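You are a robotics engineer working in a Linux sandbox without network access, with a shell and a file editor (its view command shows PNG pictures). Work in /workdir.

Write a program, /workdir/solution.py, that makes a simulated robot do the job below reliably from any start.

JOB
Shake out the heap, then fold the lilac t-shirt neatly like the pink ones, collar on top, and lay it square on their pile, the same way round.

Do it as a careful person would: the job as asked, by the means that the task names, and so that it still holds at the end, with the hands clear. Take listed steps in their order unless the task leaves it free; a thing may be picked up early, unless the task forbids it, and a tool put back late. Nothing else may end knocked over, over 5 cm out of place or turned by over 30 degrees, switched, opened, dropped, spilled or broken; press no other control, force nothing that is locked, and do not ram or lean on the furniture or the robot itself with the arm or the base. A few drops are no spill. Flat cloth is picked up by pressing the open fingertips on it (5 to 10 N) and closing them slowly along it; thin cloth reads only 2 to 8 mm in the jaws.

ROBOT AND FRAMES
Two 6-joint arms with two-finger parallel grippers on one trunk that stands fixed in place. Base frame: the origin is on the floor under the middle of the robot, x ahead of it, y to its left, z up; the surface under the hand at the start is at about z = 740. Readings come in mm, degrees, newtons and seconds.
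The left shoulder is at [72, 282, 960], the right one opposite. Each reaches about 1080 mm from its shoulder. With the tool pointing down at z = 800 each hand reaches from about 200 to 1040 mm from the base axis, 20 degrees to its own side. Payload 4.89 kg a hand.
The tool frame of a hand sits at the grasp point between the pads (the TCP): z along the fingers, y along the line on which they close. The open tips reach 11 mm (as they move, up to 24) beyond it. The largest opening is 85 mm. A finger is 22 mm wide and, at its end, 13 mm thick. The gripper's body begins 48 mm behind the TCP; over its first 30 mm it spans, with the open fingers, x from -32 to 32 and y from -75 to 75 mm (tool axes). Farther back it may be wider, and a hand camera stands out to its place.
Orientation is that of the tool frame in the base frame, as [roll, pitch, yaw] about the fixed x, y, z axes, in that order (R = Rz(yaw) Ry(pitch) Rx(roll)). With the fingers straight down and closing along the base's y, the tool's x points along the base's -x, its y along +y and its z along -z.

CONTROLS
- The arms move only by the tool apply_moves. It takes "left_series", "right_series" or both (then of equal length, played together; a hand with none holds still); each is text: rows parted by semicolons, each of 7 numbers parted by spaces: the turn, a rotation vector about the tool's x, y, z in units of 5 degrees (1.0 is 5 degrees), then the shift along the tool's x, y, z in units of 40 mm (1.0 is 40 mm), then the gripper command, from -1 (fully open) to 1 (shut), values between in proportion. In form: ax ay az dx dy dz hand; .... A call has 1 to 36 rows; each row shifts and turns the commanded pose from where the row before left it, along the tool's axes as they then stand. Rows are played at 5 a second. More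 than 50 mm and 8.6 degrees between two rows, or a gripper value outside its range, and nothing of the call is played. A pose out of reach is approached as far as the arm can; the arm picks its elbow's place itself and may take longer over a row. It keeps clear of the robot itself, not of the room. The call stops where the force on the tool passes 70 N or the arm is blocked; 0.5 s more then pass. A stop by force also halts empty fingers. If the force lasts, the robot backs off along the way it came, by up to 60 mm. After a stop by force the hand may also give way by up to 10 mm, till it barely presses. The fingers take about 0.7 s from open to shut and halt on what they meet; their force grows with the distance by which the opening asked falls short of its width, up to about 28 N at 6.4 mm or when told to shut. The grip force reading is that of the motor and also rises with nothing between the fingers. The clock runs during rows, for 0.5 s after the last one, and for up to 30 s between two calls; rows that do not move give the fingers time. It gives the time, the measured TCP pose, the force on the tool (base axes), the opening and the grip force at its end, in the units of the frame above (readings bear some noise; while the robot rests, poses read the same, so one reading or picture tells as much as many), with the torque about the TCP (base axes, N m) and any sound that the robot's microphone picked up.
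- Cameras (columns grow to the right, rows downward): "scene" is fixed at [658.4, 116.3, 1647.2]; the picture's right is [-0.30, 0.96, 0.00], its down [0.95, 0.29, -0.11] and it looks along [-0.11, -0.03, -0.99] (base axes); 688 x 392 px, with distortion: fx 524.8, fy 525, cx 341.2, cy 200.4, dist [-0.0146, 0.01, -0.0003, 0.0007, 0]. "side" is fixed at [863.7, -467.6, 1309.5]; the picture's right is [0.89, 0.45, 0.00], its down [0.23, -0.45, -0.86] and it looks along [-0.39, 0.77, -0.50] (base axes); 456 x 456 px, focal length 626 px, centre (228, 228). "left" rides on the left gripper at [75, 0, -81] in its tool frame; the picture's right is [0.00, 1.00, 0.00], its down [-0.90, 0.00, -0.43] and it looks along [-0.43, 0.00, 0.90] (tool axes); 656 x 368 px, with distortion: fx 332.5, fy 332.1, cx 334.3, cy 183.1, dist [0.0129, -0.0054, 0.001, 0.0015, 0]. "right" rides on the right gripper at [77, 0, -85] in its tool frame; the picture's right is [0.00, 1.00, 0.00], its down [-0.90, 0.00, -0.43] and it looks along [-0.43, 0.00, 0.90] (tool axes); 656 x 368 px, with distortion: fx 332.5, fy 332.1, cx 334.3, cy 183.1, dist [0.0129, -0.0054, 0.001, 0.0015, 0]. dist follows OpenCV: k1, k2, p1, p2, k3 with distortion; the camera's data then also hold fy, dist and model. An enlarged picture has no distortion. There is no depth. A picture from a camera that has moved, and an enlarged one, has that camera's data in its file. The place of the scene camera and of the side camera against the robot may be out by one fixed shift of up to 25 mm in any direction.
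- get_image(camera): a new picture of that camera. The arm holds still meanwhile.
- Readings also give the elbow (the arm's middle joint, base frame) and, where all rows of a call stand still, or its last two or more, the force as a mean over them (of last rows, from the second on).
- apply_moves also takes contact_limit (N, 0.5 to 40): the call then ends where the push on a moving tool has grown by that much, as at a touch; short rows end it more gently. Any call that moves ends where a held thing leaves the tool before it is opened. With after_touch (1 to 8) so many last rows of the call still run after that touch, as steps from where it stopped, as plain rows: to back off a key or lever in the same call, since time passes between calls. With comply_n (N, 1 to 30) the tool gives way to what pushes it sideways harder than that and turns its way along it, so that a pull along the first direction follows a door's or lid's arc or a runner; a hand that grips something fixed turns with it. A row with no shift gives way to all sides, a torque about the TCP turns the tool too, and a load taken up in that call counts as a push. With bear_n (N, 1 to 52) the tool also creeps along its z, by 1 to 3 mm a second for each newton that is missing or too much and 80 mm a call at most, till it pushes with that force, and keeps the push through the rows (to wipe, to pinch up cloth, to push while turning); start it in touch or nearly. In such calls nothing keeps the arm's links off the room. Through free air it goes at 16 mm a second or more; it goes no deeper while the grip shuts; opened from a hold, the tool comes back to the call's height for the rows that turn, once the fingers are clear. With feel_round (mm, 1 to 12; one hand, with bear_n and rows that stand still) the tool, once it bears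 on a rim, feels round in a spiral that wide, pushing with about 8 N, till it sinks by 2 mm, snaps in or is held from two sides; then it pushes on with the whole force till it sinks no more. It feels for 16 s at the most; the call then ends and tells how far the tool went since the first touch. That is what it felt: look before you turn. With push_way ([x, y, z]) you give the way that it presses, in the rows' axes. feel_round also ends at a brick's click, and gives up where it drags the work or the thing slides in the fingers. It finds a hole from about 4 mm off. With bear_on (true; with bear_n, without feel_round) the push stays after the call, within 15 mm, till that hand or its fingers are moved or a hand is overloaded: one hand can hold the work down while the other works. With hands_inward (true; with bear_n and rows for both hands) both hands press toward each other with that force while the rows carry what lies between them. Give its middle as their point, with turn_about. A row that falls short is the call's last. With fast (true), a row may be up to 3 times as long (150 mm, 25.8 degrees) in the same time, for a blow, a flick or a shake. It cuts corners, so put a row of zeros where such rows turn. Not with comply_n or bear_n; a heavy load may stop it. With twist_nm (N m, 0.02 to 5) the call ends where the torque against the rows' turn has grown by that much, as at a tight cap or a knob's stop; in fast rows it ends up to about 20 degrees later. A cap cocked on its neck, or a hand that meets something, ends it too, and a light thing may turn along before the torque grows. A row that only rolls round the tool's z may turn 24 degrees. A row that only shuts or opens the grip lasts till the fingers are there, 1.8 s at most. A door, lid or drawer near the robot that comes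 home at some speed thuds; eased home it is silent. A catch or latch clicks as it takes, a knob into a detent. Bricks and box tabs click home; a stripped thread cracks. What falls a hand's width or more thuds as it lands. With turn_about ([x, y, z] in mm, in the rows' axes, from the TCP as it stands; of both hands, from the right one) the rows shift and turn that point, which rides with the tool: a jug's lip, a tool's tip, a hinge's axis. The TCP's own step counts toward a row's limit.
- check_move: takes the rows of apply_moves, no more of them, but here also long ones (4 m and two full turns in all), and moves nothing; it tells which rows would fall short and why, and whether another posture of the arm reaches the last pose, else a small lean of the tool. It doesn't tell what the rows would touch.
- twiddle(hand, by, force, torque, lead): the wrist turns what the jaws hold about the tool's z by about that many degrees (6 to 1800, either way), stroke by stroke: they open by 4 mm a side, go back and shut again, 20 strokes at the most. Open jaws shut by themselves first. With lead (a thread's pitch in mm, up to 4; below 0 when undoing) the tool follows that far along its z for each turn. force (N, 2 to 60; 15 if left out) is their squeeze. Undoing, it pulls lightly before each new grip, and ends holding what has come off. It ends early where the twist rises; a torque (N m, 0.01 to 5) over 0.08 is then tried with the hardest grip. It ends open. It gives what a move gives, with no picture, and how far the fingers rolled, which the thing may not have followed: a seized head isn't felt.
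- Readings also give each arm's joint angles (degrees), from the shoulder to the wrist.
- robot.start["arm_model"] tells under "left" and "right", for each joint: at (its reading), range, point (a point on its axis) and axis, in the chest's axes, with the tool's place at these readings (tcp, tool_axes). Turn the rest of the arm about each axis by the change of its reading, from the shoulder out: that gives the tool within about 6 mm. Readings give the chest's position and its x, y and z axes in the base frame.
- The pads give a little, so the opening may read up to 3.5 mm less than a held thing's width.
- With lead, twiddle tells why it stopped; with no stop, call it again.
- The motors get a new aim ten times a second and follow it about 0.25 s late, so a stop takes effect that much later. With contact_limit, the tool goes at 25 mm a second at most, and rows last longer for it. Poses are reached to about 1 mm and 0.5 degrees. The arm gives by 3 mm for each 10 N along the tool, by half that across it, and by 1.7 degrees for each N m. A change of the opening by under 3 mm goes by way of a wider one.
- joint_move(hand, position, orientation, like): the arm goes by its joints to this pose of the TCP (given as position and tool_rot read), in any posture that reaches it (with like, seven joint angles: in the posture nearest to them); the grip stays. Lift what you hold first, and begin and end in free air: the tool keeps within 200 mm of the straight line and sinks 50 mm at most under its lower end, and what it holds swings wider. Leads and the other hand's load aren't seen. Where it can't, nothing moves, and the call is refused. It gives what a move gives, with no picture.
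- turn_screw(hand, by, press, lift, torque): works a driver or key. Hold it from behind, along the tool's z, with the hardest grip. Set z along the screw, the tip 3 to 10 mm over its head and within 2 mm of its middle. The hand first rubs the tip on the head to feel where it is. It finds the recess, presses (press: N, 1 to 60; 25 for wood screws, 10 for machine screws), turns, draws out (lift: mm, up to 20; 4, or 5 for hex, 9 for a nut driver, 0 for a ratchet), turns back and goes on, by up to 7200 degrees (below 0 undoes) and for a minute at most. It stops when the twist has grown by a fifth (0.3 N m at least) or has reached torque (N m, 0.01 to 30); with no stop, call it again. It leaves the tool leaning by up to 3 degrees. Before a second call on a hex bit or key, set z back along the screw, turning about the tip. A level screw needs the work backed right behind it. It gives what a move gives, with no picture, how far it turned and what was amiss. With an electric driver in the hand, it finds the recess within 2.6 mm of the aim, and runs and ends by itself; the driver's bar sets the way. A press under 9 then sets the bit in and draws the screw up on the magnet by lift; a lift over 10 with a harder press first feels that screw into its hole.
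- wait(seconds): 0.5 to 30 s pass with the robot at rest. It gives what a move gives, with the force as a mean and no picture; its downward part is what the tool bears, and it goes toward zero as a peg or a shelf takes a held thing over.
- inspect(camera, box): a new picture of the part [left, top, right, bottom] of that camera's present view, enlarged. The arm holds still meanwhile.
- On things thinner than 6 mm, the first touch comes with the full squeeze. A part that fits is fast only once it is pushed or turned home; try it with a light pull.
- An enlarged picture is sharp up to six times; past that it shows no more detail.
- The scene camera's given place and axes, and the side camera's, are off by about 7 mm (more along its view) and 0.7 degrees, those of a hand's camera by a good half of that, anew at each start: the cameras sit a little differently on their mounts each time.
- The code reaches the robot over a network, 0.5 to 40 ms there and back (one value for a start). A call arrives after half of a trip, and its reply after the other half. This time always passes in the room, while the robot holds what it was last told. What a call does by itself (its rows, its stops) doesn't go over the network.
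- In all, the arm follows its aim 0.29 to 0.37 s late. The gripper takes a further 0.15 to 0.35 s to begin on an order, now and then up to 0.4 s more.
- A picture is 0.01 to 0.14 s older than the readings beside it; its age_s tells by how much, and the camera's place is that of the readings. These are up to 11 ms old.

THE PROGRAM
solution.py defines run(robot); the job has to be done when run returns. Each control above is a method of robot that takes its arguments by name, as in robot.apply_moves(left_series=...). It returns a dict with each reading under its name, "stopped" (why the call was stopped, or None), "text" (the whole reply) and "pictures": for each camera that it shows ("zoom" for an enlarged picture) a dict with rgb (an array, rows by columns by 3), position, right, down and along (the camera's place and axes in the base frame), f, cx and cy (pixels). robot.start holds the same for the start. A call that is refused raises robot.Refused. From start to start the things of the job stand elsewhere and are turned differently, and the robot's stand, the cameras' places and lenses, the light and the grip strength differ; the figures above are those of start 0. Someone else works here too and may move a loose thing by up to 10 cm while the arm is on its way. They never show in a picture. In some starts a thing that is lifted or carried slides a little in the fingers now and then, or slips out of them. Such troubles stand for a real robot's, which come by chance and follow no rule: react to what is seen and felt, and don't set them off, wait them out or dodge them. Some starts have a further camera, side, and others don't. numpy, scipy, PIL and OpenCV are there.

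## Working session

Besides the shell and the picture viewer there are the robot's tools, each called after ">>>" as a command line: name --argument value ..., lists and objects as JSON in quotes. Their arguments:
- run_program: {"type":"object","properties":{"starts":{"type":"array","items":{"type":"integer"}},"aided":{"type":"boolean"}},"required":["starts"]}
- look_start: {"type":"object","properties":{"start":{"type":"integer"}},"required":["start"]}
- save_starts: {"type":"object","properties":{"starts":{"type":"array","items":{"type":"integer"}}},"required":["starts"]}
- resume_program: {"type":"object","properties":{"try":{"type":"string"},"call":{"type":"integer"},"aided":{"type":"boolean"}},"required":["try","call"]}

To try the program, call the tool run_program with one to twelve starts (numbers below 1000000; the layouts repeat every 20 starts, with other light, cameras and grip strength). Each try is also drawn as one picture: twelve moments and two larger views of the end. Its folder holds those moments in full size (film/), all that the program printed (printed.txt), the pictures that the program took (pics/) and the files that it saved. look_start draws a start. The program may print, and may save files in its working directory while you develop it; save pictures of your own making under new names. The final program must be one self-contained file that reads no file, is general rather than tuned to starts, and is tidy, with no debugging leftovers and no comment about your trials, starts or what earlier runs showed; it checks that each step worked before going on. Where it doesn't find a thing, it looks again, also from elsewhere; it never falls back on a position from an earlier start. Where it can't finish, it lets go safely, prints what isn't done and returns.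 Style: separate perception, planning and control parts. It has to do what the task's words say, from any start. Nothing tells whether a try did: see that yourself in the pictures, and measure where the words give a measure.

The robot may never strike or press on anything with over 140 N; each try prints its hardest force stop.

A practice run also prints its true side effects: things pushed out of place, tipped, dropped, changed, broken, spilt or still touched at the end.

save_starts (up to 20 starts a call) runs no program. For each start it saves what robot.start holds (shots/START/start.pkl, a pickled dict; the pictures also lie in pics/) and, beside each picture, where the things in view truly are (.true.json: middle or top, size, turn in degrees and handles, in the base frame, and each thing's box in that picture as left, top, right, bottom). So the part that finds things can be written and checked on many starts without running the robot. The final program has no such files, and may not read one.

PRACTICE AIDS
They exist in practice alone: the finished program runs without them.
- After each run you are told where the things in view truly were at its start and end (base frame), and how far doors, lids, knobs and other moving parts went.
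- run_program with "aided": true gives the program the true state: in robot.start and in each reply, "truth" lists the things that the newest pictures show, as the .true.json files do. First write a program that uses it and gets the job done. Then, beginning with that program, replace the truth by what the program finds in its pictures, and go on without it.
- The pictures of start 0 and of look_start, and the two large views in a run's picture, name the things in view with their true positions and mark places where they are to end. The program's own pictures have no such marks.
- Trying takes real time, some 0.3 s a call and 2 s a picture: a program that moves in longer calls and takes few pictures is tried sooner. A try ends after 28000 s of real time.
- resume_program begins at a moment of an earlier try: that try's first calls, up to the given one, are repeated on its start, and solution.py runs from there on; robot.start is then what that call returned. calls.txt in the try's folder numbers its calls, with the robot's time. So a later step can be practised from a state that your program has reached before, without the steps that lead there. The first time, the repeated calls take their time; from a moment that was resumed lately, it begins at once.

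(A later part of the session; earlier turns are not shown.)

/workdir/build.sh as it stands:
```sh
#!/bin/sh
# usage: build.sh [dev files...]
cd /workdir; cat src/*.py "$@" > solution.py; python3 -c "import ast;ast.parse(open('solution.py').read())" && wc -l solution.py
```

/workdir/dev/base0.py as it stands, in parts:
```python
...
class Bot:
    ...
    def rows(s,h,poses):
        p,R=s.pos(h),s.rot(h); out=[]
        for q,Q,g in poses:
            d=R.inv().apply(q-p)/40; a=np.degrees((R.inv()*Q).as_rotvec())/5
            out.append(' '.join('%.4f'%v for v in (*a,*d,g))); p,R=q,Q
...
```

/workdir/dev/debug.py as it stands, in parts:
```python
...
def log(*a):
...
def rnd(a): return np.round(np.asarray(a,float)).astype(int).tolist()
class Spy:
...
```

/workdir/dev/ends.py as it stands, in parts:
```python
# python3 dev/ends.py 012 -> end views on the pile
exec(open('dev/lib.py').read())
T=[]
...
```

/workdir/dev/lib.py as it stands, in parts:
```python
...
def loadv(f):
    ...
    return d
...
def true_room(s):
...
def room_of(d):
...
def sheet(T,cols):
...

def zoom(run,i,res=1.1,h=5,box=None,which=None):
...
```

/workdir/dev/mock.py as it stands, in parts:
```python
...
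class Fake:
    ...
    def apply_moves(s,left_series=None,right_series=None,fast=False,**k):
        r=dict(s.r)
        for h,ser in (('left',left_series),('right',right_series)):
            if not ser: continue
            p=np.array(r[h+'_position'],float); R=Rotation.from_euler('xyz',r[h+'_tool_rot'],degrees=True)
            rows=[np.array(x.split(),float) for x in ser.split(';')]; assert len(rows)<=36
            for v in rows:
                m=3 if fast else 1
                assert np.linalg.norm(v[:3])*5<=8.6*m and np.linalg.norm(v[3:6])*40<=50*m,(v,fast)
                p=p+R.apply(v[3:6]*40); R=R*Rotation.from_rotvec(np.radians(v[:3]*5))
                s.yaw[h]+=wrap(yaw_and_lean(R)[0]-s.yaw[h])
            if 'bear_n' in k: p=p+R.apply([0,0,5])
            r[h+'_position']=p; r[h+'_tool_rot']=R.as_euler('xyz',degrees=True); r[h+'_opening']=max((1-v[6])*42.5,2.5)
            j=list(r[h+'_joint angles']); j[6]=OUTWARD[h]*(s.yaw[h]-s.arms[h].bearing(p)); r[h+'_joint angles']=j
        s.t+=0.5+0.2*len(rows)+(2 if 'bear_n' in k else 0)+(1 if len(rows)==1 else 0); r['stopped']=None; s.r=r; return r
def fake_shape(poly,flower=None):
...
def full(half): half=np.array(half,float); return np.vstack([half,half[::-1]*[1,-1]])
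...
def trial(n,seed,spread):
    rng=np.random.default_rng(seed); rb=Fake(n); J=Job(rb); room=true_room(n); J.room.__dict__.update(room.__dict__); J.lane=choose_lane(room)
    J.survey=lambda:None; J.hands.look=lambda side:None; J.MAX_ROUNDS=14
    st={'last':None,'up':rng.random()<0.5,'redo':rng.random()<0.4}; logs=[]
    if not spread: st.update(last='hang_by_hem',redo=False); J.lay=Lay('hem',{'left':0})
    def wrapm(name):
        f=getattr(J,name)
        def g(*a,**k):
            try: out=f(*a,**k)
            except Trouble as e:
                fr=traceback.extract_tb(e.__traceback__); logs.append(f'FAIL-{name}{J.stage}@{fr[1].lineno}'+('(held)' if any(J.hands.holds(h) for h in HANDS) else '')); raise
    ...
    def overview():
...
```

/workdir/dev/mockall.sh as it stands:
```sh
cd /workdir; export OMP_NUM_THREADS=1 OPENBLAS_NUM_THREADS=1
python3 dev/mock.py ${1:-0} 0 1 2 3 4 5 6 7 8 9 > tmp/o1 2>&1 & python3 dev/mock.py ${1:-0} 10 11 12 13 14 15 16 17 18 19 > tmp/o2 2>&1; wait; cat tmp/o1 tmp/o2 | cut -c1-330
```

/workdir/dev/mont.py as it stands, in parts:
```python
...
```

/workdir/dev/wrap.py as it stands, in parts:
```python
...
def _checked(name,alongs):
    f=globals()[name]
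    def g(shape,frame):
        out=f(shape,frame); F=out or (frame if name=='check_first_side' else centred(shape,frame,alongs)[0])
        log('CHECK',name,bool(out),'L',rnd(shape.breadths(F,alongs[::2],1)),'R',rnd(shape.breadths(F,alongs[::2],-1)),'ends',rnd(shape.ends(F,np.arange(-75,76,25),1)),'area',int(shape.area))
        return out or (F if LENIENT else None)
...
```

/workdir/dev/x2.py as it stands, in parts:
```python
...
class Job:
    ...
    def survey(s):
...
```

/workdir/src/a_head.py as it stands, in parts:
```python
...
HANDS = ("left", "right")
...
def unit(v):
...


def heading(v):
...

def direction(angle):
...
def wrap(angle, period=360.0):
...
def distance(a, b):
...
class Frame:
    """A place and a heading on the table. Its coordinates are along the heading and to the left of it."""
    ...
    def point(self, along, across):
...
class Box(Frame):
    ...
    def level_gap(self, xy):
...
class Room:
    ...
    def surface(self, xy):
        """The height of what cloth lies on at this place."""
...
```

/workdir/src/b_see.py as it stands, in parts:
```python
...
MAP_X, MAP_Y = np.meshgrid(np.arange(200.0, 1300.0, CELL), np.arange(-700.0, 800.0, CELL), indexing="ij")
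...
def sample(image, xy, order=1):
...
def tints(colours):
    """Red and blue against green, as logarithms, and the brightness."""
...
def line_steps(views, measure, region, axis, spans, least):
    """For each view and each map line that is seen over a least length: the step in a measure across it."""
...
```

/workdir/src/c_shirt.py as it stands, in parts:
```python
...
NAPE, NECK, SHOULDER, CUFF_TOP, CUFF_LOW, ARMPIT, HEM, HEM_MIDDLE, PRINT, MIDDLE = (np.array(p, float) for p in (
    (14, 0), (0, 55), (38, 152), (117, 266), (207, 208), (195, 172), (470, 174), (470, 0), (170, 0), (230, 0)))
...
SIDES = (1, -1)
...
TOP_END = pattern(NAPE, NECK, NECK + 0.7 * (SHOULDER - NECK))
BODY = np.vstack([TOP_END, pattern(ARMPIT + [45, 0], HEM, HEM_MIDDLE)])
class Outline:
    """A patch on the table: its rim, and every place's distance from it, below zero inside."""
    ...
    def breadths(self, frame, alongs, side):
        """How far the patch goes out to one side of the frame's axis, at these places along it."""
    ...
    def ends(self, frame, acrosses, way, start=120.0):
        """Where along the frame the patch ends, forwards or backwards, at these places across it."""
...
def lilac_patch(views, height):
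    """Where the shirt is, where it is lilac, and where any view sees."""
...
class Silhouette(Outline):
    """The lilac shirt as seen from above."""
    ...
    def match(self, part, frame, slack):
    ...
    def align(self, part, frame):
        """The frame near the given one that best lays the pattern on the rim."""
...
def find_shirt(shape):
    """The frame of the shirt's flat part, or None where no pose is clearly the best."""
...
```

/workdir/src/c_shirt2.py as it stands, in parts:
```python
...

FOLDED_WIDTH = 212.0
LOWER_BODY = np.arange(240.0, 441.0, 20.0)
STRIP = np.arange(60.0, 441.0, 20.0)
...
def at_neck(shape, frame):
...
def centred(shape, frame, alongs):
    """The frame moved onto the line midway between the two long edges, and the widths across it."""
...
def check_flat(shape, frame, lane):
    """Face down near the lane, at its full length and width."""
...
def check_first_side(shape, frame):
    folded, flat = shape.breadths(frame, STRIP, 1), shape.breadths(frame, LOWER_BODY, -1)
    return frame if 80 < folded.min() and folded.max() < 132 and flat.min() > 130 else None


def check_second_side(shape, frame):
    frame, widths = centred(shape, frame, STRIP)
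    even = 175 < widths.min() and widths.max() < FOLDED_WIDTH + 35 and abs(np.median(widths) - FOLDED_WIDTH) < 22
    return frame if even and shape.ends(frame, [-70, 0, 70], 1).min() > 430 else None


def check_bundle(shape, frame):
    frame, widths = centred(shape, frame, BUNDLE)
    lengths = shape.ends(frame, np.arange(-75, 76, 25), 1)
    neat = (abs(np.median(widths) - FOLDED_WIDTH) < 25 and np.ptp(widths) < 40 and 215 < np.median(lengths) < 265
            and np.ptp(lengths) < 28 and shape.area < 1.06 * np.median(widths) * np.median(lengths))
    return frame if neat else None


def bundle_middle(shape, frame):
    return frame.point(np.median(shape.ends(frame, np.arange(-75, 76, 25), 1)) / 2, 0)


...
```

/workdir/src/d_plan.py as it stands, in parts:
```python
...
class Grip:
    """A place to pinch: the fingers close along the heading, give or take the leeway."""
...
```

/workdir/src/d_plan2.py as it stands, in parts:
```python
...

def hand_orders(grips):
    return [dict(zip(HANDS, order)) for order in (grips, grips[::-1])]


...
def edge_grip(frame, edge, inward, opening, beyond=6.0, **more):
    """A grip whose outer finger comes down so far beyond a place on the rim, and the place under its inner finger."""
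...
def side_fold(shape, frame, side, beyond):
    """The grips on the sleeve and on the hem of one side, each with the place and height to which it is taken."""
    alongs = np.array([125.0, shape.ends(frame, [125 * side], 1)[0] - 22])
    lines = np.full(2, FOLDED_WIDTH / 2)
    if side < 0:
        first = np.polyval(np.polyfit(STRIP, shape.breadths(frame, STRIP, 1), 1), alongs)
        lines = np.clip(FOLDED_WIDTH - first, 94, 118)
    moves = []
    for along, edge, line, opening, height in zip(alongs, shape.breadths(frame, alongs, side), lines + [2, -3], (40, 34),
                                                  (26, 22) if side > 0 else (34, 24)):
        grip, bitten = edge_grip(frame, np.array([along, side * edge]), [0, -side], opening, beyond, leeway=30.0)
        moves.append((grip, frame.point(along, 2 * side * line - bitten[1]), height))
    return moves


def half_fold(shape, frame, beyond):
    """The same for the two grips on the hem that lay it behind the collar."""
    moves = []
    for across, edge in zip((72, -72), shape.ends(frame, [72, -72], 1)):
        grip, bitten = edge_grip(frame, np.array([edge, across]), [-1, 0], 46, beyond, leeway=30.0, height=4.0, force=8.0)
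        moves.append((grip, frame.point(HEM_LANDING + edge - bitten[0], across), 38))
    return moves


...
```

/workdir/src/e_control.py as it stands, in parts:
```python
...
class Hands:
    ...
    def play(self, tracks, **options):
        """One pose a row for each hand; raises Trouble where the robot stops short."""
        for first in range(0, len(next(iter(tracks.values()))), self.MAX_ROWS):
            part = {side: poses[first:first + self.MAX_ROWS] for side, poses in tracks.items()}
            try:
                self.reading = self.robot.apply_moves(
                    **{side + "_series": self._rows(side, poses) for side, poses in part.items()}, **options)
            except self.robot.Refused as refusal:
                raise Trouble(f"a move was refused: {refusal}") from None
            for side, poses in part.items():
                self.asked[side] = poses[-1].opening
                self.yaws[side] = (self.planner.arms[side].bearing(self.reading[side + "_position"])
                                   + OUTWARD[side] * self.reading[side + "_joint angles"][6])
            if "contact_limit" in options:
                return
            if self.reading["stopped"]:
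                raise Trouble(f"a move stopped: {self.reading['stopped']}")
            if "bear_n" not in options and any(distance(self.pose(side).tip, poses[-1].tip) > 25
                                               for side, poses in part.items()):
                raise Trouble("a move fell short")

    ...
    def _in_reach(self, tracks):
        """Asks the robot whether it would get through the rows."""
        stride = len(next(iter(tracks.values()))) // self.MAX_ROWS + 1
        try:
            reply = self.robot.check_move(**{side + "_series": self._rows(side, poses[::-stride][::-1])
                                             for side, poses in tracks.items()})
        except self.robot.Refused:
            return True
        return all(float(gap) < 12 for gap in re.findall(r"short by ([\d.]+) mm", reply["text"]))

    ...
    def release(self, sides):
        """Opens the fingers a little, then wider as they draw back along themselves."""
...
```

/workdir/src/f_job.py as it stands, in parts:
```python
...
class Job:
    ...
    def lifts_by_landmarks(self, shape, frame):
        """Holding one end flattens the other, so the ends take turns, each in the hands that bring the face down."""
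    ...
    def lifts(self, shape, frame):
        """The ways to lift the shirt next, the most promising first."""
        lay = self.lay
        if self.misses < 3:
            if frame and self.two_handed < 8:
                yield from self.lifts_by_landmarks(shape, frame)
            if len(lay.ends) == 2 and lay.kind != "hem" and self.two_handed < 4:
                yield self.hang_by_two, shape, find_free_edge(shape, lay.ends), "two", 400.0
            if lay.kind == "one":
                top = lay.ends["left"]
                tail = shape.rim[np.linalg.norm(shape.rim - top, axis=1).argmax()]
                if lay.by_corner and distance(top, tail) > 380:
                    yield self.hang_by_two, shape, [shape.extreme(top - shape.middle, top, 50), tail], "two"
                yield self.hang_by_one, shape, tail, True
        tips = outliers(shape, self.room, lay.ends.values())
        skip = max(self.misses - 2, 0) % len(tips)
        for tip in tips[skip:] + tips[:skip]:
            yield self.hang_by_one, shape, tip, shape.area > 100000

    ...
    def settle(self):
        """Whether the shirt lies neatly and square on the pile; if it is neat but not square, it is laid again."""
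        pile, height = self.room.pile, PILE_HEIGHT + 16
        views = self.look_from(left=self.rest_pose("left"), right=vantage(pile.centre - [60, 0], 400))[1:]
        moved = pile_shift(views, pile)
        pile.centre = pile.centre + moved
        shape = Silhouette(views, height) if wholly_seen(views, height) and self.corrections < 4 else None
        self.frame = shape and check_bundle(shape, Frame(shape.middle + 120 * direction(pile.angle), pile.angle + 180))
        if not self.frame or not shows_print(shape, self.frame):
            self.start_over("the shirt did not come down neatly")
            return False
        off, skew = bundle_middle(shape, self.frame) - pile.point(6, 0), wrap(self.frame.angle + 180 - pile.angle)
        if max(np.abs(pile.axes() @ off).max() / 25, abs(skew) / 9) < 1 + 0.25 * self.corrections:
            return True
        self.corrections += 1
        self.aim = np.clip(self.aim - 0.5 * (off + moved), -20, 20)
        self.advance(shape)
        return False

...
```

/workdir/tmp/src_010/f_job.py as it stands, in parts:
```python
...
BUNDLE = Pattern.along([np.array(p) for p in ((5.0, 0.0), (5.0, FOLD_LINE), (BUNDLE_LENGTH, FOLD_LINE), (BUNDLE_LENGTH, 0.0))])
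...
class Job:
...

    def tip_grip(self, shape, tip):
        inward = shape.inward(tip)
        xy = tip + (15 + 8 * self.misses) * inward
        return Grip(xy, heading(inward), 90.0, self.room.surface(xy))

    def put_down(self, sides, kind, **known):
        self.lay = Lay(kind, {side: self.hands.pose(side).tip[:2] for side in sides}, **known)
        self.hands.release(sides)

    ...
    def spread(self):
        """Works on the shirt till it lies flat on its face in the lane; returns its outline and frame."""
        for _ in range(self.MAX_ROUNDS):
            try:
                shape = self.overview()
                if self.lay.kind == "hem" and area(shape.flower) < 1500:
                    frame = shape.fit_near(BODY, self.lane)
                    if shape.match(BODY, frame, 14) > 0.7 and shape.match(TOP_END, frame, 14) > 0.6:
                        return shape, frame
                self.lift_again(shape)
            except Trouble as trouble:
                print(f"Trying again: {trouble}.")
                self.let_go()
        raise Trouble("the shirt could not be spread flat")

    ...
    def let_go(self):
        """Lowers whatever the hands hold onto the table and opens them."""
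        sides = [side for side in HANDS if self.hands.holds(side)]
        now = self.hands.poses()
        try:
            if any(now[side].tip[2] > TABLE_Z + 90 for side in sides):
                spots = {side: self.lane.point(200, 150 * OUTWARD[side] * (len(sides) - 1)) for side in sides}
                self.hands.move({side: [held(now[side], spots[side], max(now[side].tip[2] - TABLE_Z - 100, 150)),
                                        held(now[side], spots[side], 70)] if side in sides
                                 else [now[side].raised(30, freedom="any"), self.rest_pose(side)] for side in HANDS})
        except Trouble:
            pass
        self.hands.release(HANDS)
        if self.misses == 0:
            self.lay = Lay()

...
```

View /workdir/tmp/zoom.png

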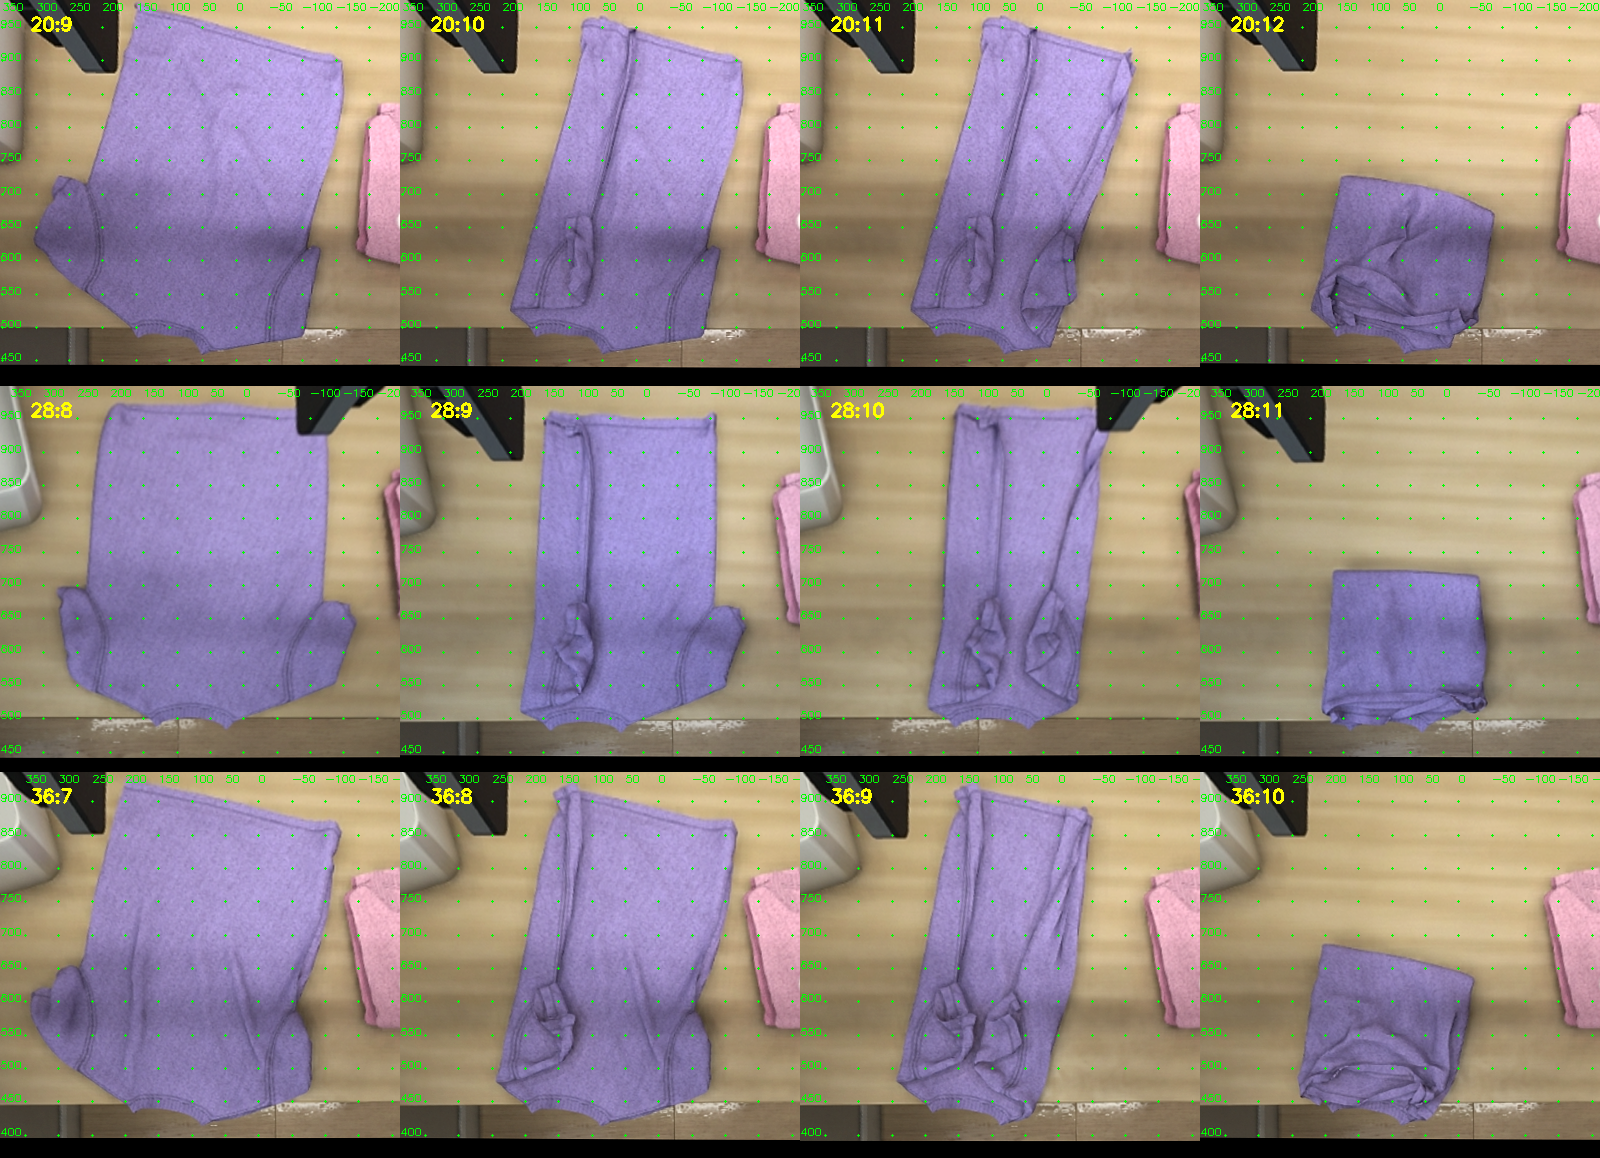

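```bash
cd /workdir; cat > tmp/t21.py <<'E'
exec(open('dev/lib.py').read())
for run in sorted(glob.glob('runs/01[12]_start*')):
    fs=sorted(glob.glob(run+'/*.pkl')); D=[loadv(f) for f in fs]; st=[d['stage'] for d in D]
    if 2 not in st: continue
    i=st.index(1); d=D[i]; F=Frame(**d['frame']); n=int(run.split('start')[1])
    s=Silhouette(d['views'],7); first=np.median(s.breadths(F,STRIP,1)); other=np.median(s.breadths(F,LOWER_BODY,-1))
    s0=Silhouette(D[i-1]['views'],6); other0=np.median(s0.breadths(F,LOWER_BODY,-1))
    s2=Silhouette(D[i+1]['views'],10); second=np.median(s2.breadths(F,STRIP,-1)); first2=np.median(s2.breadths(F,STRIP,1))
    m=[]
    for v in D[i+1]['views'][:2]:
        o=Outline(lilac_patch([v],10)[0]); a=np.arange(60,300,20.)
        m.append([np.median(o.breadths(F,a,1)),np.median(o.breadths(F,a,-1)),o.ends(F,[-55,55],-1).mean(),np.median(o.ends(F,[-40,-20,0,20,40],1))])
    m=np.array(m); tp=true_room(n%20).pile.centre; pe=np.mean([room_of(x).pile.centre for x in D[:3]],0)-tp
    dl=((m[0,0]-m[0,1])-(m[1,0]-m[1,1]))/2
    print(n,'first %.0f/%.0f second %.0f (cmd %.0f) far side %.0f>%.0f | L-R lateral %.1f neck %.0f hem %.0f | pile err %s | e_est %.1f'%(first,first2,second,np.clip(212-first,94,118),other0,other,dl,*(m[0,2:]-m[1,2:]),pe.round(),pe[1]+dl/2))
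E
python3 tmp/t21.py
```

```text
1 first 95/94 second 119 (cmd 117) far side 169>167 | L-R lateral -8.5 neck 4 hem 2 | pile err [-4.  0.] | e_est -4.1
14 first 100/98 second 104 (cmd 112) far side 178>174 | L-R lateral 8.2 neck 2 hem -5 | pile err [ 0. -5.] | e_est -0.8
18 first 91/90 second 127 (cmd 118) far side 163>164 | L-R lateral -2.5 neck -6 hem -7 | pile err [-5. -4.] | e_est -5.2
5 first 105/105 second 101 (cmd 107) far side 171>171 | L-R lateral -3.0 neck 3 hem 7 | pile err [-9.  1.] | e_est -0.8
6 first 102/102 second 106 (cmd 110) far side 173>166 | L-R lateral 9.2 neck 5 hem -7 | pile err [-5. -2.] | e_est 2.9
7 first 87/86 second 119 (cmd 118) far side 175>172 | L-R lateral 1.8 neck -8 hem -5 | pile err [-1. -5.] | e_est -3.8
9 first 108/107 second 97 (cmd 104) far side 172>172 | L-R lateral -7.8 neck -10 hem -11 | pile err [-2.  1.] | e_est -2.9
20 first 94/93 second 128 (cmd 118) far side 159>159 | L-R lateral -10.0 neck -2 hem -69 | pile err [-5. -0.] | e_est -5.4
22 first 103/101 second 100 (cmd 109) far side 165>165 | L-R lateral -9.5 neck 2 hem 0 | pile err [-4.  8.] | e_est 2.9
24 first 104/103 second 96 (cmd 108) far side 172>171 | L-R lateral 0.8 neck -1 hem -33 | pile err [-7. -1.] | e_est -0.2
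28 first 91/92 second 120 (cmd 118) far side 169>166 | L-R lateral -9.8 neck 6 hem 11 | pile err [-6.  1.] | e_est -3.5
30 first 99/98 second 116 (cmd 113) far side 172>168 | L-R lateral 9.5 neck 10 hem 17 | pile err [-15.  -6.] | e_est -1.0
31 first 94/93 second 122 (cmd 118) far side 172>171 | L-R lateral -2.0 neck -7 hem -1 | pile err [-1. -3.] | e_est -4.0
32 first 94/94 second 110 (cmd 118) far side 174>172 | L-R lateral 5.8 neck -3 hem -2 | pile err [-3. -3.] | e_est -0.4
33 first 100/100 second 106 (cmd 112) far side 161>161 | L-R lateral 0.0 neck 0 hem 5 | pile err [-6.  1.] | e_est 0.9
35 first 103/102 second 101 (cmd 109) far side 169>167 | L-R lateral 1.0 neck 2 hem 0 | pile err [-6.  5.] | e_est 5.8
36 first 108/107 second 104 (cmd 104) far side 169>168 | L-R lateral -4.8 neck 4 hem 0 | pile err [-4.  5.] | e_est 3.0
37 first 95/94 second 111 (cmd 117) far side 174>173 | L-R lateral 1.8 neck 8 hem 0 | pile err [-11.   1.] | e_est 1.9
39 first 106/104 second 101 (cmd 106) far side 173>171 | L-R lateral -1.8 neck 2 hem 2 | pile err [-1. -1.] | e_est -1.5
```

```bash
cd /workdir; cat > tmp/t22.py <<'E'
exec(open('dev/lib.py').read())
T=[]
for run in sorted(glob.glob('runs/012_start*')):
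    for f in sorted(glob.glob(run+'/*.pkl')):
        d=loadv(f)
        if d['stage']!=0 or d['lay']['kind']!='hem': continue
        s=Silhouette(d['views'],6); fr=find_shirt(s); lane=Frame(**d['lane']); k=run.split('start')[1]+':'+os.path.basename(f)[:2]
        if fr is None: print(k,'not found',int(s.area)); T.append(zoom(run,int(k.split(':')[1]),1.9)); continue
        ok=check_flat(s,fr,lane); F=at_neck(s,s.align(BODY,fr)); hem=s.ends(F,np.arange(-120,121,40),1); sides=np.array([s.breadths(F,LOWER_BODY,x) for x in SIDES])
        print(k,bool(ok),'ang %.0f top %.2f hem %.0f/%.0f side %.0f width %.0f area %d'%(wrap(fr.angle-lane.angle),s.match(TOP_END,F,14),np.median(hem),hem.min(),sides.min(),np.median(sides.sum(0)),s.area))
        if not ok: T.append(zoom(run,int(k.split(':')[1]),1.9))
cv2.imwrite('tmp/zoom.png',sheet(T,5))
E
python3 tmp/t22.py
```

```text
20:09 True ang 0 top 0.98 hem 474/474 side 144 width 333 area 160380
22:07 True ang 2 top 0.97 hem 474/472 side 153 width 336 area 162988
24:06 True ang 0 top 0.97 hem 475/472 side 168 width 344 area 164832
28:06 False ang 0 top 0.92 hem 439/434 side 0 width 334 area 152352
28:08 True ang 2 top 0.95 hem 470/466 side 150 width 340 area 160984
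30:11 False ang 1 top 0.86 hem 465/460 side 139 width 322 area 149484
30:13 True ang -0 top 0.99 hem 474/469 side 168 width 344 area 162048
31:06 False ang 88 top 0.58 hem 414/411 side 0 width 333 area 143988
31:08 True ang -2 top 0.98 hem 472/471 side 166 width 343 area 161196
32:06 True ang -0 top 0.97 hem 477/475 side 167 width 345 area 167796
33:05 True ang 0 top 0.78 hem 466/464 side 151 width 332 area 154148
35:05 not found 127720
35:08 False ang 0 top 0.99 hem 471/469 side 144 width 325 area 151556
35:10 True ang -2 top 1.00 hem 476/475 side 160 width 339 area 161060
36:07 True ang 0 top 1.00 hem 477/471 side 155 width 333 area 159480
37:06 True ang -1 top 1.00 hem 467/465 side 167 width 345 area 160700
39:07 True ang -0 top 0.93 hem 475/474 side 168 width 344 area 163436
```

View /workdir/tmp/zoom.png

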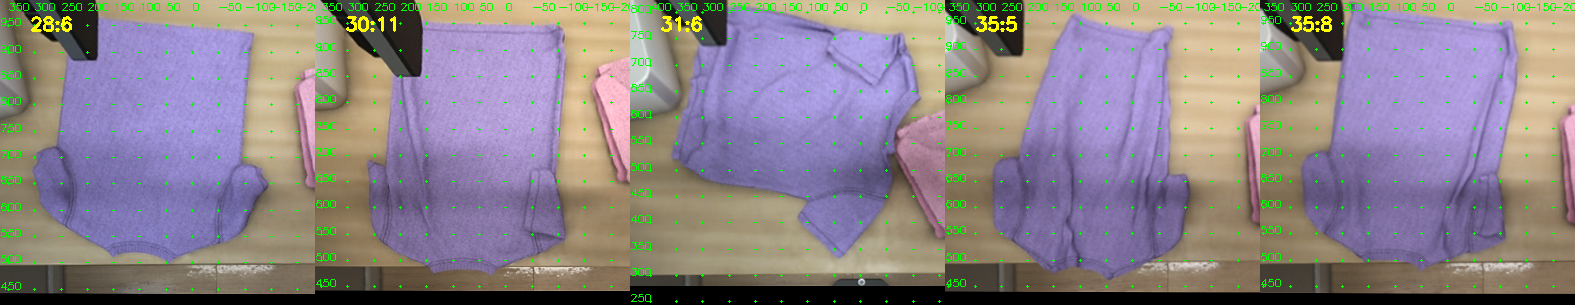

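```bash
cd /workdir; cp -r src tmp/src_012; python3 - <<'E'
p='src/d_plan2.py'; s=open(p).read()
old=s[s.index('    lines = np.full(2, FOLDED_WIDTH / 2)'):s.index('def half_fold(')]
new='''    moves = []
    for along, edge, line, opening, height in zip(alongs, shape.breadths(frame, alongs, side), (107, 103), (40, 34),
                                                  (26, 22) if side > 0 else (34, 24)):
        grip, bitten = edge_grip(frame, np.array([along, side * edge]), [0, -side], opening, beyond, leeway=30.0)
        moves.append((grip, frame.point(along, 2 * side * line - bitten[1]), height))
    return moves


'''
s=s.replace(old,new)
s=s.replace('''def hand_orders(grips):''','''def tip_grip(shape, room, tip, inset):
    """A grip just inside a corner of the shirt, or as much farther in as the fingers need room."""
    inward = shape.inward(tip)
    spots = tip + inset * inward + np.outer(np.arange(0, 90, 5), unit(inward + unit(shape.middle - tip)))
    roomy = (np.abs(room.pile.level_gap(spots)) > 40) & (spots[:, 0] > room.edge + 16) & (sample(shape.gap, spots) < 0)
    if room.basket:
        roomy &= room.basket.level_gap(spots) > 45
    xy = spots[roomy.argmax()]
    return Grip(xy, heading(inward), 90.0, room.surface(xy) + min(distance(xy, spots[0]) / 4, 10))


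def hand_orders(grips):''')
open(p,'w').write(s)

p='src/c_shirt2.py'; s=open(p).read()
s=s.replace('FOLDED_WIDTH = 212.0','FOLDED_WIDTH = 206.0')
s=s.replace('80 < folded.min() and folded.max() < 132','76 < folded.min() and folded.max() < 130')
s=s.replace('even = 175 < widths.min() and widths.max() < FOLDED_WIDTH + 35 and abs(np.median(widths) - FOLDED_WIDTH) < 22','even = np.abs(widths - FOLDED_WIDTH).max() < 35 and abs(np.median(widths) - FOLDED_WIDTH) < 20')
old=s[s.index('def check_bundle('):s.index('def bundle_middle(')]
new='''def check_bundle(shape, frame, slack=0.0):
    frame, widths = centred(shape, frame, BUNDLE)
    lengths = shape.ends(frame, np.arange(-75, 76, 25), 1)
    width, length = np.median(widths), np.median(lengths)
    sized = abs(width - FOLDED_WIDTH) < 24 + slack and abs(length - HEM[0] / 2) < 21 + slack
    even = np.ptp(widths) < 30 + 2 * slack and np.ptp(lengths) < 24 + slack and shape.area < 1.06 * width * length
    return frame if sized and even else None


'''
s=s.replace(old,new); open(p,'w').write(s)

p='src/f_job.py'; s=open(p).read()
old=s[s.index('    def tip_grip(self'):s.index('    def put_down(')]
new='''    def tip_grip(self, shape, tip):
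        return tip_grip(shape, self.room, tip, 15 + 8 * min(self.misses, 3))

'''
s=s.replace(old,new)
s=s.replace('''        try:
            self.hands.release(HANDS)
        except''','''        try:
            self.hands.release([side for side in HANDS if now[side].opening == 0])
        except''')
s=s.replace('''            if frame and self.two_handed < 8:
                yield from self.lifts_by_landmarks(shape, frame)
            if len(lay.ends) == 2 and lay.kind != "hem" and self.two_handed < 4:''','''            if (frame or lay.kind == "hem") and self.two_handed < 8:
                yield from self.lifts_by_landmarks(shape, frame or self.lane)
            if lay.kind in ("two", "sleeves") and self.two_handed < 4:''')
s=s.replace('''check_bundle(shape, Frame(shape.middle + 120 * direction(pile.angle), pile.angle + 180))''','''check_bundle(shape, Frame(shape.middle + 120 * direction(pile.angle), pile.angle + 180), 8)''')
open(p,'w').write(s)

p='src/e_control.py'; s=open(p).read()
s=s.replace("for first in range(0, len(next(iter(tracks.values()))), self.MAX_ROWS):","for first in range(0, max(map(len, tracks.values()), default=0), self.MAX_ROWS):")
s=s.replace("stride = len(next(iter(tracks.values()))) // self.MAX_ROWS + 1","stride = max(map(len, tracks.values())) // self.MAX_ROWS + 1")
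open(p,'w').write(s)

p='dev/wrap.py'; s=open(p).read()
s=s.replace("def g(shape,frame):\n        out=f(shape,frame);","def g(shape,frame,*a):\n        out=f(shape,frame,*a);")
open(p,'w').write(s)

p='dev/mock.py'; s=open(p).read()
s=s.replace("        r=dict(s.r)\n        for h,ser","""        r=dict(s.r); cut=None; lost=None; P=float(os.environ.get('P',0))
        shut=[h for h,ser in (('left',left_series),('right',right_series)) if ser and float(ser.split()[-1])==1 and s.r[h+'_opening']>1]
        if shut and s.rng.random()<P*(2 if 'bear_n' in k else 1):
            lost=s.rng.choice(shut)
            if 'bear_n' not in k: cut=s.rng.integers(1,(left_series or right_series).count(';')+2)
        for h,ser in""".replace("for h,ser in\"\"\"","")[:-3])
s=s.replace("assert len(rows)<=36\n","assert len(rows)<=36; rows=rows[:cut]\n")
s=s.replace("r[h+'_opening']=max((1-v[6])*42.5,2.5)","r[h+'_opening']=0. if h==lost or v[6]==1 and s.r[h+'_opening']<1 else max((1-v[6])*42.5,2.5)")
s=s.replace("r['stopped']=None;","r['stopped']='slip' if cut else None;")
s=s.replace("rb=Fake(n); J=Job(rb)","rb=Fake(n); rb.rng=rng; J=Job(rb)").replace("s.t=0\n","s.t=0; s.rng=np.random.default_rng(0)\n")
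s=s.replace("J.MAX_ROUNDS=14","J.MAX_ROUNDS=int(os.environ.get('N',14))")
open(p,'w').write(s)
E
sed -n 8,24p dev/mock.py | cut -c1-200; P=0.07 N=16 sh dev/mockall.sh 2 | sed 's/Trying again: //g; s/FAIL-hang_by_/F-/g; s/the left hand has no hold of the shirt./noL/; s/the right hand has no hold of the shirt./noR/; s/a move stopped: //'; cat tmp/o1 tmp/o2 | grep -o "{.*" | tr ',' '\n' | sed "s/[{}']//g; s/^ //" | sort | uniq -c
```

```text
    def check_move(s,**k): return {'text':'every row is in reach'}
    def apply_moves(s,left_series=None,right_series=None,fast=False,**k):
        r=dict(s.r); cut=None; lost=None; P=float(os.environ.get('P',0))
        shut=[h for h,ser in (('left',left_series),('right',right_series)) if ser and float(ser.split()[-1])==1 and s.r[h+'_opening']>1]
        if shut and s.rng.random()<P*(2 if 'bear_n' in k else 1):
            lost=s.rng.choice(shut)
            if 'bear_n' not in k: cut=s.rng.integers(1,(left_series or right_series).count(';')+2)
        for h,ser in (('left',left_series),('right',right_series)):
            if not ser: continue
            p=np.array(r[h+'_position'],float); R=Rotation.from_euler('xyz',r[h+'_tool_rot'],degrees=True)
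            rows=[np.array(x.split(),float) for x in ser.split(';')]; assert len(rows)<=36; rows=rows[:cut]
            for v in rows:
                m=3 if fast else 1
                assert np.linalg.norm(v[:3])*5<=8.6*m and np.linalg.norm(v[3:6])*40<=50*m,(v,fast)
                p=p+R.apply(v[3:6]*40); R=R*Rotation.from_rotvec(np.radians(v[:3]*5))
                s.yaw[h]+=wrap(yaw_and_lean(R)[0]-s.yaw[h])
            if 'bear_n' in k: p=p+R.apply([0,0,5])
0 e501 lane -20,125,-15 t=288 cpu 22 F-one0@145 one F-one0@140 F-one0@140 one two:two F-two0@157 two:sleeves F-hem0@178(held) one one F-two0@162(held) one F-one0@140 one F-two0@157(held) F-two0@162(held) {'a move stop
1 e399 lane 40,202,-15 t=312 cpu 22 one one two:two F-two0@162(held) F-one0@140 one one F-two0@162(held) one F-one0@140 one F-two0@159(held) one one two:two F-two0@160(held) {'slip.', 'the left hand has no hold of the sh
2 e397 lane -10,89,-8 t=208 cpu 19 one one two:two F-two0@157(held) two:sleeves hem fold fold fold place place {'noL'}
3 e350 lane 40,180,-18 t=298 cpu 20 F-one0@140 one F-one0@140 one F-two0@162(held) one one F-two0@160(held) F-one0@145 one F-one0@143 one F-one0@143 one one F-two0@162(held) {'noR', 'Not done
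4 e450 lane 0,168,-18 t=223 cpu 18 one one two:two two:sleeves hem FAIL-fold0@233(held) fold FAIL-fold1@233(held) fold fold place place {'slip.'}
5 e400 lane 20,67,-8 t=288 cpu 19 one one two:two F-two0@157(held) two:sleeves F-hem0@181(held) one F-one0@140 F-one0@145 one F-one0@144 F-one0@140 F-one0@140 one F-one0@140 one {'Not done: the shirt is not neatly shaken out flat, nor folded 
6 e450 lane 0,95,-5 t=305 cpu 25 one one F-two0@157(held) two:two F-two0@161(held) F-one0@140 F-one0@140 F-one0@145 one F-one0@140 one two:two two:sleeves hem two:sleeves hem {'noR', 'Not done: the shirt is not ne
7 e451 lane 0,151,-5 t=188 cpu 12 one one two:two two:sleeves hem fold fold fold place place 
8 e500 lane -20,94,-2 t=307 cpu 18 F-one0@145 one one F-two0@159(held) one F-one0@144 one one F-two0@161(held) one one two:two two:sleeves hem FAIL-fold0@233(held) fold {'Not done: the shirt is not neatly folded on one side, nor folded on both sides, nor folded in half, nor laid on the
9 e350 lane 20,195,-12 t=267 cpu 17 F-one0@140 one F-one0@145 one F-one0@140 F-one0@143 one F-one0@140 one F-two0@160(held) one one F-two0@157(held) F-two0@157(held) two:two F-two0@157(held) {'the right hand has no ho
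10 e497 lane -20,93,-5 t=191 cpu 15 one one two:two two:sleeves hem fold fold fold place place 
11 e293 lane 30,207,-12 t=317 cpu 24 one one two:two two:sleeves F-hem0@180(held) one F-one0@140 one F-two0@157(held) F-two0@162(held) one one F-two0@162(held) one one F-two0@160(held) {'Not done: the shirt is not neatly shaken out flat, nor folded on one side, no
12 e400 lane -20,84,-10 t=301 cpu 25 one one F-two0@162(held) F-one0@140 one one F-two0@157(held) two:two two:sleeves hem two:sleeves hem fold FAIL-fold1@233(held) fold fold {'noR', 'noL', 'Trying
13 e396 lane 30,112,-10 t=313 cpu 22 one one two:two F-two0@160(held) one one two:two two:sleeves F-hem0@176(held) hem fold fold fold FAIL-place3@246(held) place FAIL-place4@245(held) {'Not done: the shirt is not neatly laid on the pile.', 'noL', 'Trying aga
14 e352 lane 40,162,-5 t=247 cpu 15 one F-one0@143 one one two:two two:sleeves hem fold fold FAIL-fold2@233(held) FAIL-fold2@233(held) fold place place {'noR', 'slip.'}
15 e500 lane -20,96,-8 t=286 cpu 23 F-one0@140 one one two:two two:sleeves hem two:sleeves F-hem0@176(held) hem fold FAIL-fold1@233(held) fold fold FAIL-place3@245(held) FAIL-place3@246(held) place {'noR', 'Not done: the shirt is not neatly laid on the pile
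16 e447 lane -10,153,-12 t=242 cpu 16 one F-one0@144 one one two:two two:sleeves hem fold fold fold FAIL-place3@242(held) place place {'noL', 'slip.'}
17 e399 lane 10,137,-18 t=338 cpu 22 F-one0@143 one one F-two0@160(held) one one two:two F-two0@162(held) one one two:two two:sleeves F-hem0@178(held) one one two:two {'noL', 'Not done: the shirt is not neatly shaken out flat, nor folde
18 e400 lane 40,155,-10 t=269 cpu 20 F-one0@144 one one two:two F-two0@157(held) two:sleeves F-hem0@176(held) F-hem0@176(held) hem FAIL-fold0@233(held) fold fold FAIL-fold2@233(held) fold FAIL-place3@242(held) place {'noR', 'Not done: 
19 e450 lane 0,185,-12 t=311 cpu 23 F-one0@140 one F-one0@145 one one two:two two:sleeves F-hem0@178(held) one one F-two0@157(held) two:two two:sleeves F-hem0@176(held) hem two:sleeves {'Not done: the shirt is not neatly shaken out flat, nor folded on one side, nor folded on
      1 Letting go where the hands are: a move stopped: slip.
      1 Not done: the shirt is not neatly folded in half
      1 Not done: the shirt is not neatly folded on one side
      3 Not done: the shirt is not neatly laid on the pile.
      9 Not done: the shirt is not neatly shaken out flat
     17 Trying again: a move stopped: slip.
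     15 Trying again: the left hand has no hold of the shirt.
      9 Trying again: the right hand has no hold of the shirt.
     10 nor folded in half
     10 nor folded on both sides
      9 nor folded on one side
     11 nor laid on the pile.
```

```bash
cd /workdir; cat dev/surv.py; cat > dev/surv.py <<'E'

_fw=find_wall
def find_wall(views,edge):
    strip=(MAP_X>edge+15)&(MAP_X<edge+200)&(MAP_Y>450)
    steps=line_steps(views,lambda c:tints(c)[1]-0.3*np.log(tints(c)[2]),strip,1,(2,4,6),60)
    rise=ndimage.uniform_filter1d(np.nan_to_num(np.fmin.reduce(steps)),3); k=rise.argmax()
    rest=rise.copy(); rest[max(k-15,0):k+16]=0
    print('wall %.2f/%.2f'%(rise.max(),rest.max()),end=' '); return _fw(views,edge)
def run(robot):
    rb=Spy(robot); J=Job(rb); _J.append(J); J.survey(); s=J.overview(); r=J.room
    print('edge',r.edge,'wall',r.wall,'pile',rnd(r.pile.centre),round(r.pile.angle-90),'basket',r.basket and rnd([*r.basket.centre,r.basket.length,r.basket.width]),'heap',rnd(s.middle),s.area,'t',round(rb.clock))
E
./build.sh dev/debug.py dev/wrap.py dev/surv.py
```

```text
exec(open('dev/lib.py').read())
if 1:
    T=[]
    for s in sys.argv[2:]:
        V=survey_views(f'runs/{sys.argv[1]}_start{s}')
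        for v in V+V[:4-len(V)]: T.append(cv2.resize(show(mosaic([v],0),200,1200,-700,800),(375,250),interpolation=cv2.INTER_AREA))
    cv2.imwrite('tmp/z.png',sheet(T,4))
1716 solution.py
```

>>> run_program --starts '[5000,5101,5202,5303,5404,5505,5606,5707,5808,5909,6010,6111]'

```text
start 5000: the program ran to its end; ended at 10 s after 16 calls; force stops 0; side effects: none; picture: runs/013_start5000/film.png
truly, at the start (base frame, mm): lilac t-shirt middle [716.0, 115.0, 772.0]; folded pink t-shirt middle [703.0, -290.0, 771.0], turned -96.0 degrees; folded pink t-shirt middle [712.0, -292.0, 750.0], turned -98.0 degrees
truly, at the end (base frame, mm): lilac t-shirt middle [716.0, 115.0, 772.0]
wall 0.15/0.02 edge 501.0 wall 582.0 pile [702, -293] -96 basket [882, 440, 256, 312] heap [730, 112] 30928.0 t 10

start 5101: the program ran to its end; ended at 10 s after 16 calls; force stops 0; side effects: none; picture: runs/013_start5101/film.png
truly, at the start (base frame, mm): lilac t-shirt middle [646.0, 193.0, 772.0]; folded pink t-shirt middle [653.0, -238.0, 771.0], turned -102.0 degrees; folded pink t-shirt middle [662.0, -241.0, 750.0], turned -104.0 degrees
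truly, at the end (base frame, mm): lilac t-shirt middle [646.0, 193.0, 772.0]
wall 0.15/0.02 edge 396.0 wall 682.0 pile [647, -238] -103 basket [838, 506, 212, 326] heap [641, 194] 32616.0 t 9

start 5202: the program ran to its end; ended at 9 s after 16 calls; force stops 0; side effects: none; picture: runs/013_start5202/film.png
truly, at the start (base frame, mm): lilac t-shirt middle [642.0, 86.0, 772.0]; folded pink t-shirt middle [665.0, -301.0, 771.0], turned -112.0 degrees; white laundry basket middle [780.0, 418.0, 790.0], turned 178.0 degrees; folded pink t-shirt middle [675.0, -297.0, 750.0], turned -115.0 degrees
truly, at the end (base frame, mm): lilac t-shirt middle [642.0, 86.0, 772.0]
wall 0.11/0.02 edge 399.0 wall 586.0 pile [660, -300] -114 basket [770, 437, 266, 312] heap [642, 90] 32384.0 t 9

start 5303: the program ran to its end; ended at 10 s after 16 calls; force stops 0; side effects: none; picture: runs/013_start5303/film.png
truly, at the start (base frame, mm): lilac t-shirt middle [581.0, 131.0, 772.0]; folded pink t-shirt middle [557.0, -250.0, 771.0], turned -84.0 degrees; folded pink t-shirt middle [569.0, -241.0, 750.0], turned -86.0 degrees; white laundry basket middle [840.0, 473.0, 790.0], turned -170.0 degrees
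truly, at the end (base frame, mm): lilac t-shirt middle [581.0, 131.0, 772.0]
wall 0.15/0.02 edge 349.0 wall 642.0 pile [558, -248] -84 basket [826, 460, 344, 212] heap [585, 141] 32352.0 t 10

start 5404: the program ran to its end; ended at 10 s after 16 calls; force stops 0; side effects: none; picture: runs/013_start5404/film.png
truly, at the start (base frame, mm): lilac t-shirt middle [671.0, 151.0, 770.0]; folded pink t-shirt middle [684.0, -287.0, 771.0], turned -58.0 degrees; folded pink t-shirt middle [689.0, -278.0, 750.0], turned -60.0 degrees
truly, at the end (base frame, mm): lilac t-shirt middle [671.0, 151.0, 770.0]
wall 0.12/0.02 edge 445.0 wall 642.0 pile [675, -283] -60 basket [838, 451, 243, 310] heap [670, 157] 31496.0 t 9

start 5505: the program ran to its end; ended at 10 s after 16 calls; force stops 0; side effects: none; picture: runs/013_start5505/film.png
truly, at the start (base frame, mm): lilac t-shirt middle [611.0, 109.0, 772.0]; folded pink t-shirt middle [623.0, -353.0, 771.0], turned -84.0 degrees; folded pink t-shirt middle [635.0, -344.0, 750.0], turned -87.0 degrees; white laundry basket middle [784.0, 412.0, 790.0], turned 170.0 degrees
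truly, at the end (base frame, mm): lilac t-shirt middle [611.0, 109.0, 772.0]
wall 0.13/0.02 edge 393.0 wall 592.0 pile [611, -354] -87 basket [775, 429, 272, 317] heap [615, 111] 29940.0 t 10

start 5606: the program ran to its end; ended at 9 s after 16 calls; force stops 0; side effects: none; picture: runs/013_start5606/film.png
truly, at the start (base frame, mm): lilac t-shirt middle [674.0, 95.0, 770.0]; folded pink t-shirt middle [688.0, -320.0, 771.0], turned -85.0 degrees; white laundry basket middle [850.0, 428.0, 790.0], turned -169.0 degrees; folded pink t-shirt middle [701.0, -311.0, 750.0], turned -88.0 degrees
truly, at the end (base frame, mm): lilac t-shirt middle [674.0, 95.0, 770.0]
wall 0.10/0.02 edge 446.0 wall 588.0 pile [683, -325] -87 basket [830, 422, 321, 231] heap [671, 90] 30912.0 t 8

start 5707: the program ran to its end; ended at 9 s after 16 calls; force stops 0; side effects: none; picture: runs/013_start5707/film.png
truly, at the start (base frame, mm): lilac t-shirt middle [671.0, 198.0, 770.0]; folded pink t-shirt middle [682.0, -243.0, 771.0], turned -72.0 degrees; folded pink t-shirt middle [692.0, -230.0, 750.0], turned -75.0 degrees
truly, at the end (base frame, mm): lilac t-shirt middle [671.0, 198.0, 770.0]
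wall 0.16/0.02 edge 453.0 wall 692.0 pile [679, -244] -75 basket [873, 501, 336, 230] heap [676, 202] 31116.0 t 9

start 5808: the program ran to its end; ended at 9 s after 16 calls; force stops 0; side effects: none; picture: runs/013_start5808/film.png
truly, at the start (base frame, mm): lilac t-shirt middle [747.0, 149.0, 772.0]; folded pink t-shirt middle [750.0, -311.0, 771.0], turned -85.0 degrees; folded pink t-shirt middle [763.0, -303.0, 750.0], turned -88.0 degrees
truly, at the end (base frame, mm): lilac t-shirt middle [747.0, 149.0, 772.0]
wall 0.16/0.01 edge 494.0 wall 642.0 pile [744, -310] -87 basket [892, 451, 323, 230] heap [741, 153] 32804.0 t 9

start 5909: the program ran to its end; ended at 9 s after 16 calls; force stops 0; side effects: none; picture: runs/013_start5909/film.png
truly, at the start (base frame, mm): lilac t-shirt middle [577.0, 193.0, 770.0]; folded pink t-shirt middle [605.0, -225.0, 771.0], turned -77.0 degrees; folded pink t-shirt middle [616.0, -213.0, 750.0], turned -80.0 degrees
truly, at the end (base frame, mm): lilac t-shirt middle [577.0, 193.0, 770.0]
wall 0.17/0.02 edge 349.0 wall 700.0 pile [601, -226] -78 basket [778, 495, 234, 329] heap [580, 193] 30996.0 t 9

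start 6010: the program ran to its end; ended at 10 s after 16 calls; force stops 0; side effects: none; picture: runs/013_start6010/film.png
truly, at the start (base frame, mm): lilac t-shirt middle [747.0, 150.0, 772.0]; folded pink t-shirt middle [779.0, -282.0, 771.0], turned -76.0 degrees
truly, at the end (base frame, mm): lilac t-shirt middle [747.0, 150.0, 772.0]
wall 0.15/0.02 edge 497.0 wall 638.0 pile [772, -285] -79 basket [929, 429, 329, 230] heap [745, 148] 33260.0 t 10

start 6111: the program ran to its end; ended at 10 s after 16 calls; force stops 0; side effects: none; picture: runs/013_start6111/film.png
truly, at the start (base frame, mm): lilac t-shirt middle [522.0, 204.0, 770.0]; folded pink t-shirt middle [496.0, -193.0, 771.0], turned -65.0 degrees; folded pink t-shirt middle [503.0, -185.0, 750.0], turned -68.0 degrees; white laundry basket middle [738.0, 486.0, 790.0], turned -166.0 degrees
truly, at the end (base frame, mm): lilac t-shirt middle [522.0, 204.0, 770.0]
wall 0.17/0.02 edge 293.0 wall 686.0 pile [486, -197] -65 basket [717, 481, 321, 224] heap [519, 209] 29736.0 t 9
```

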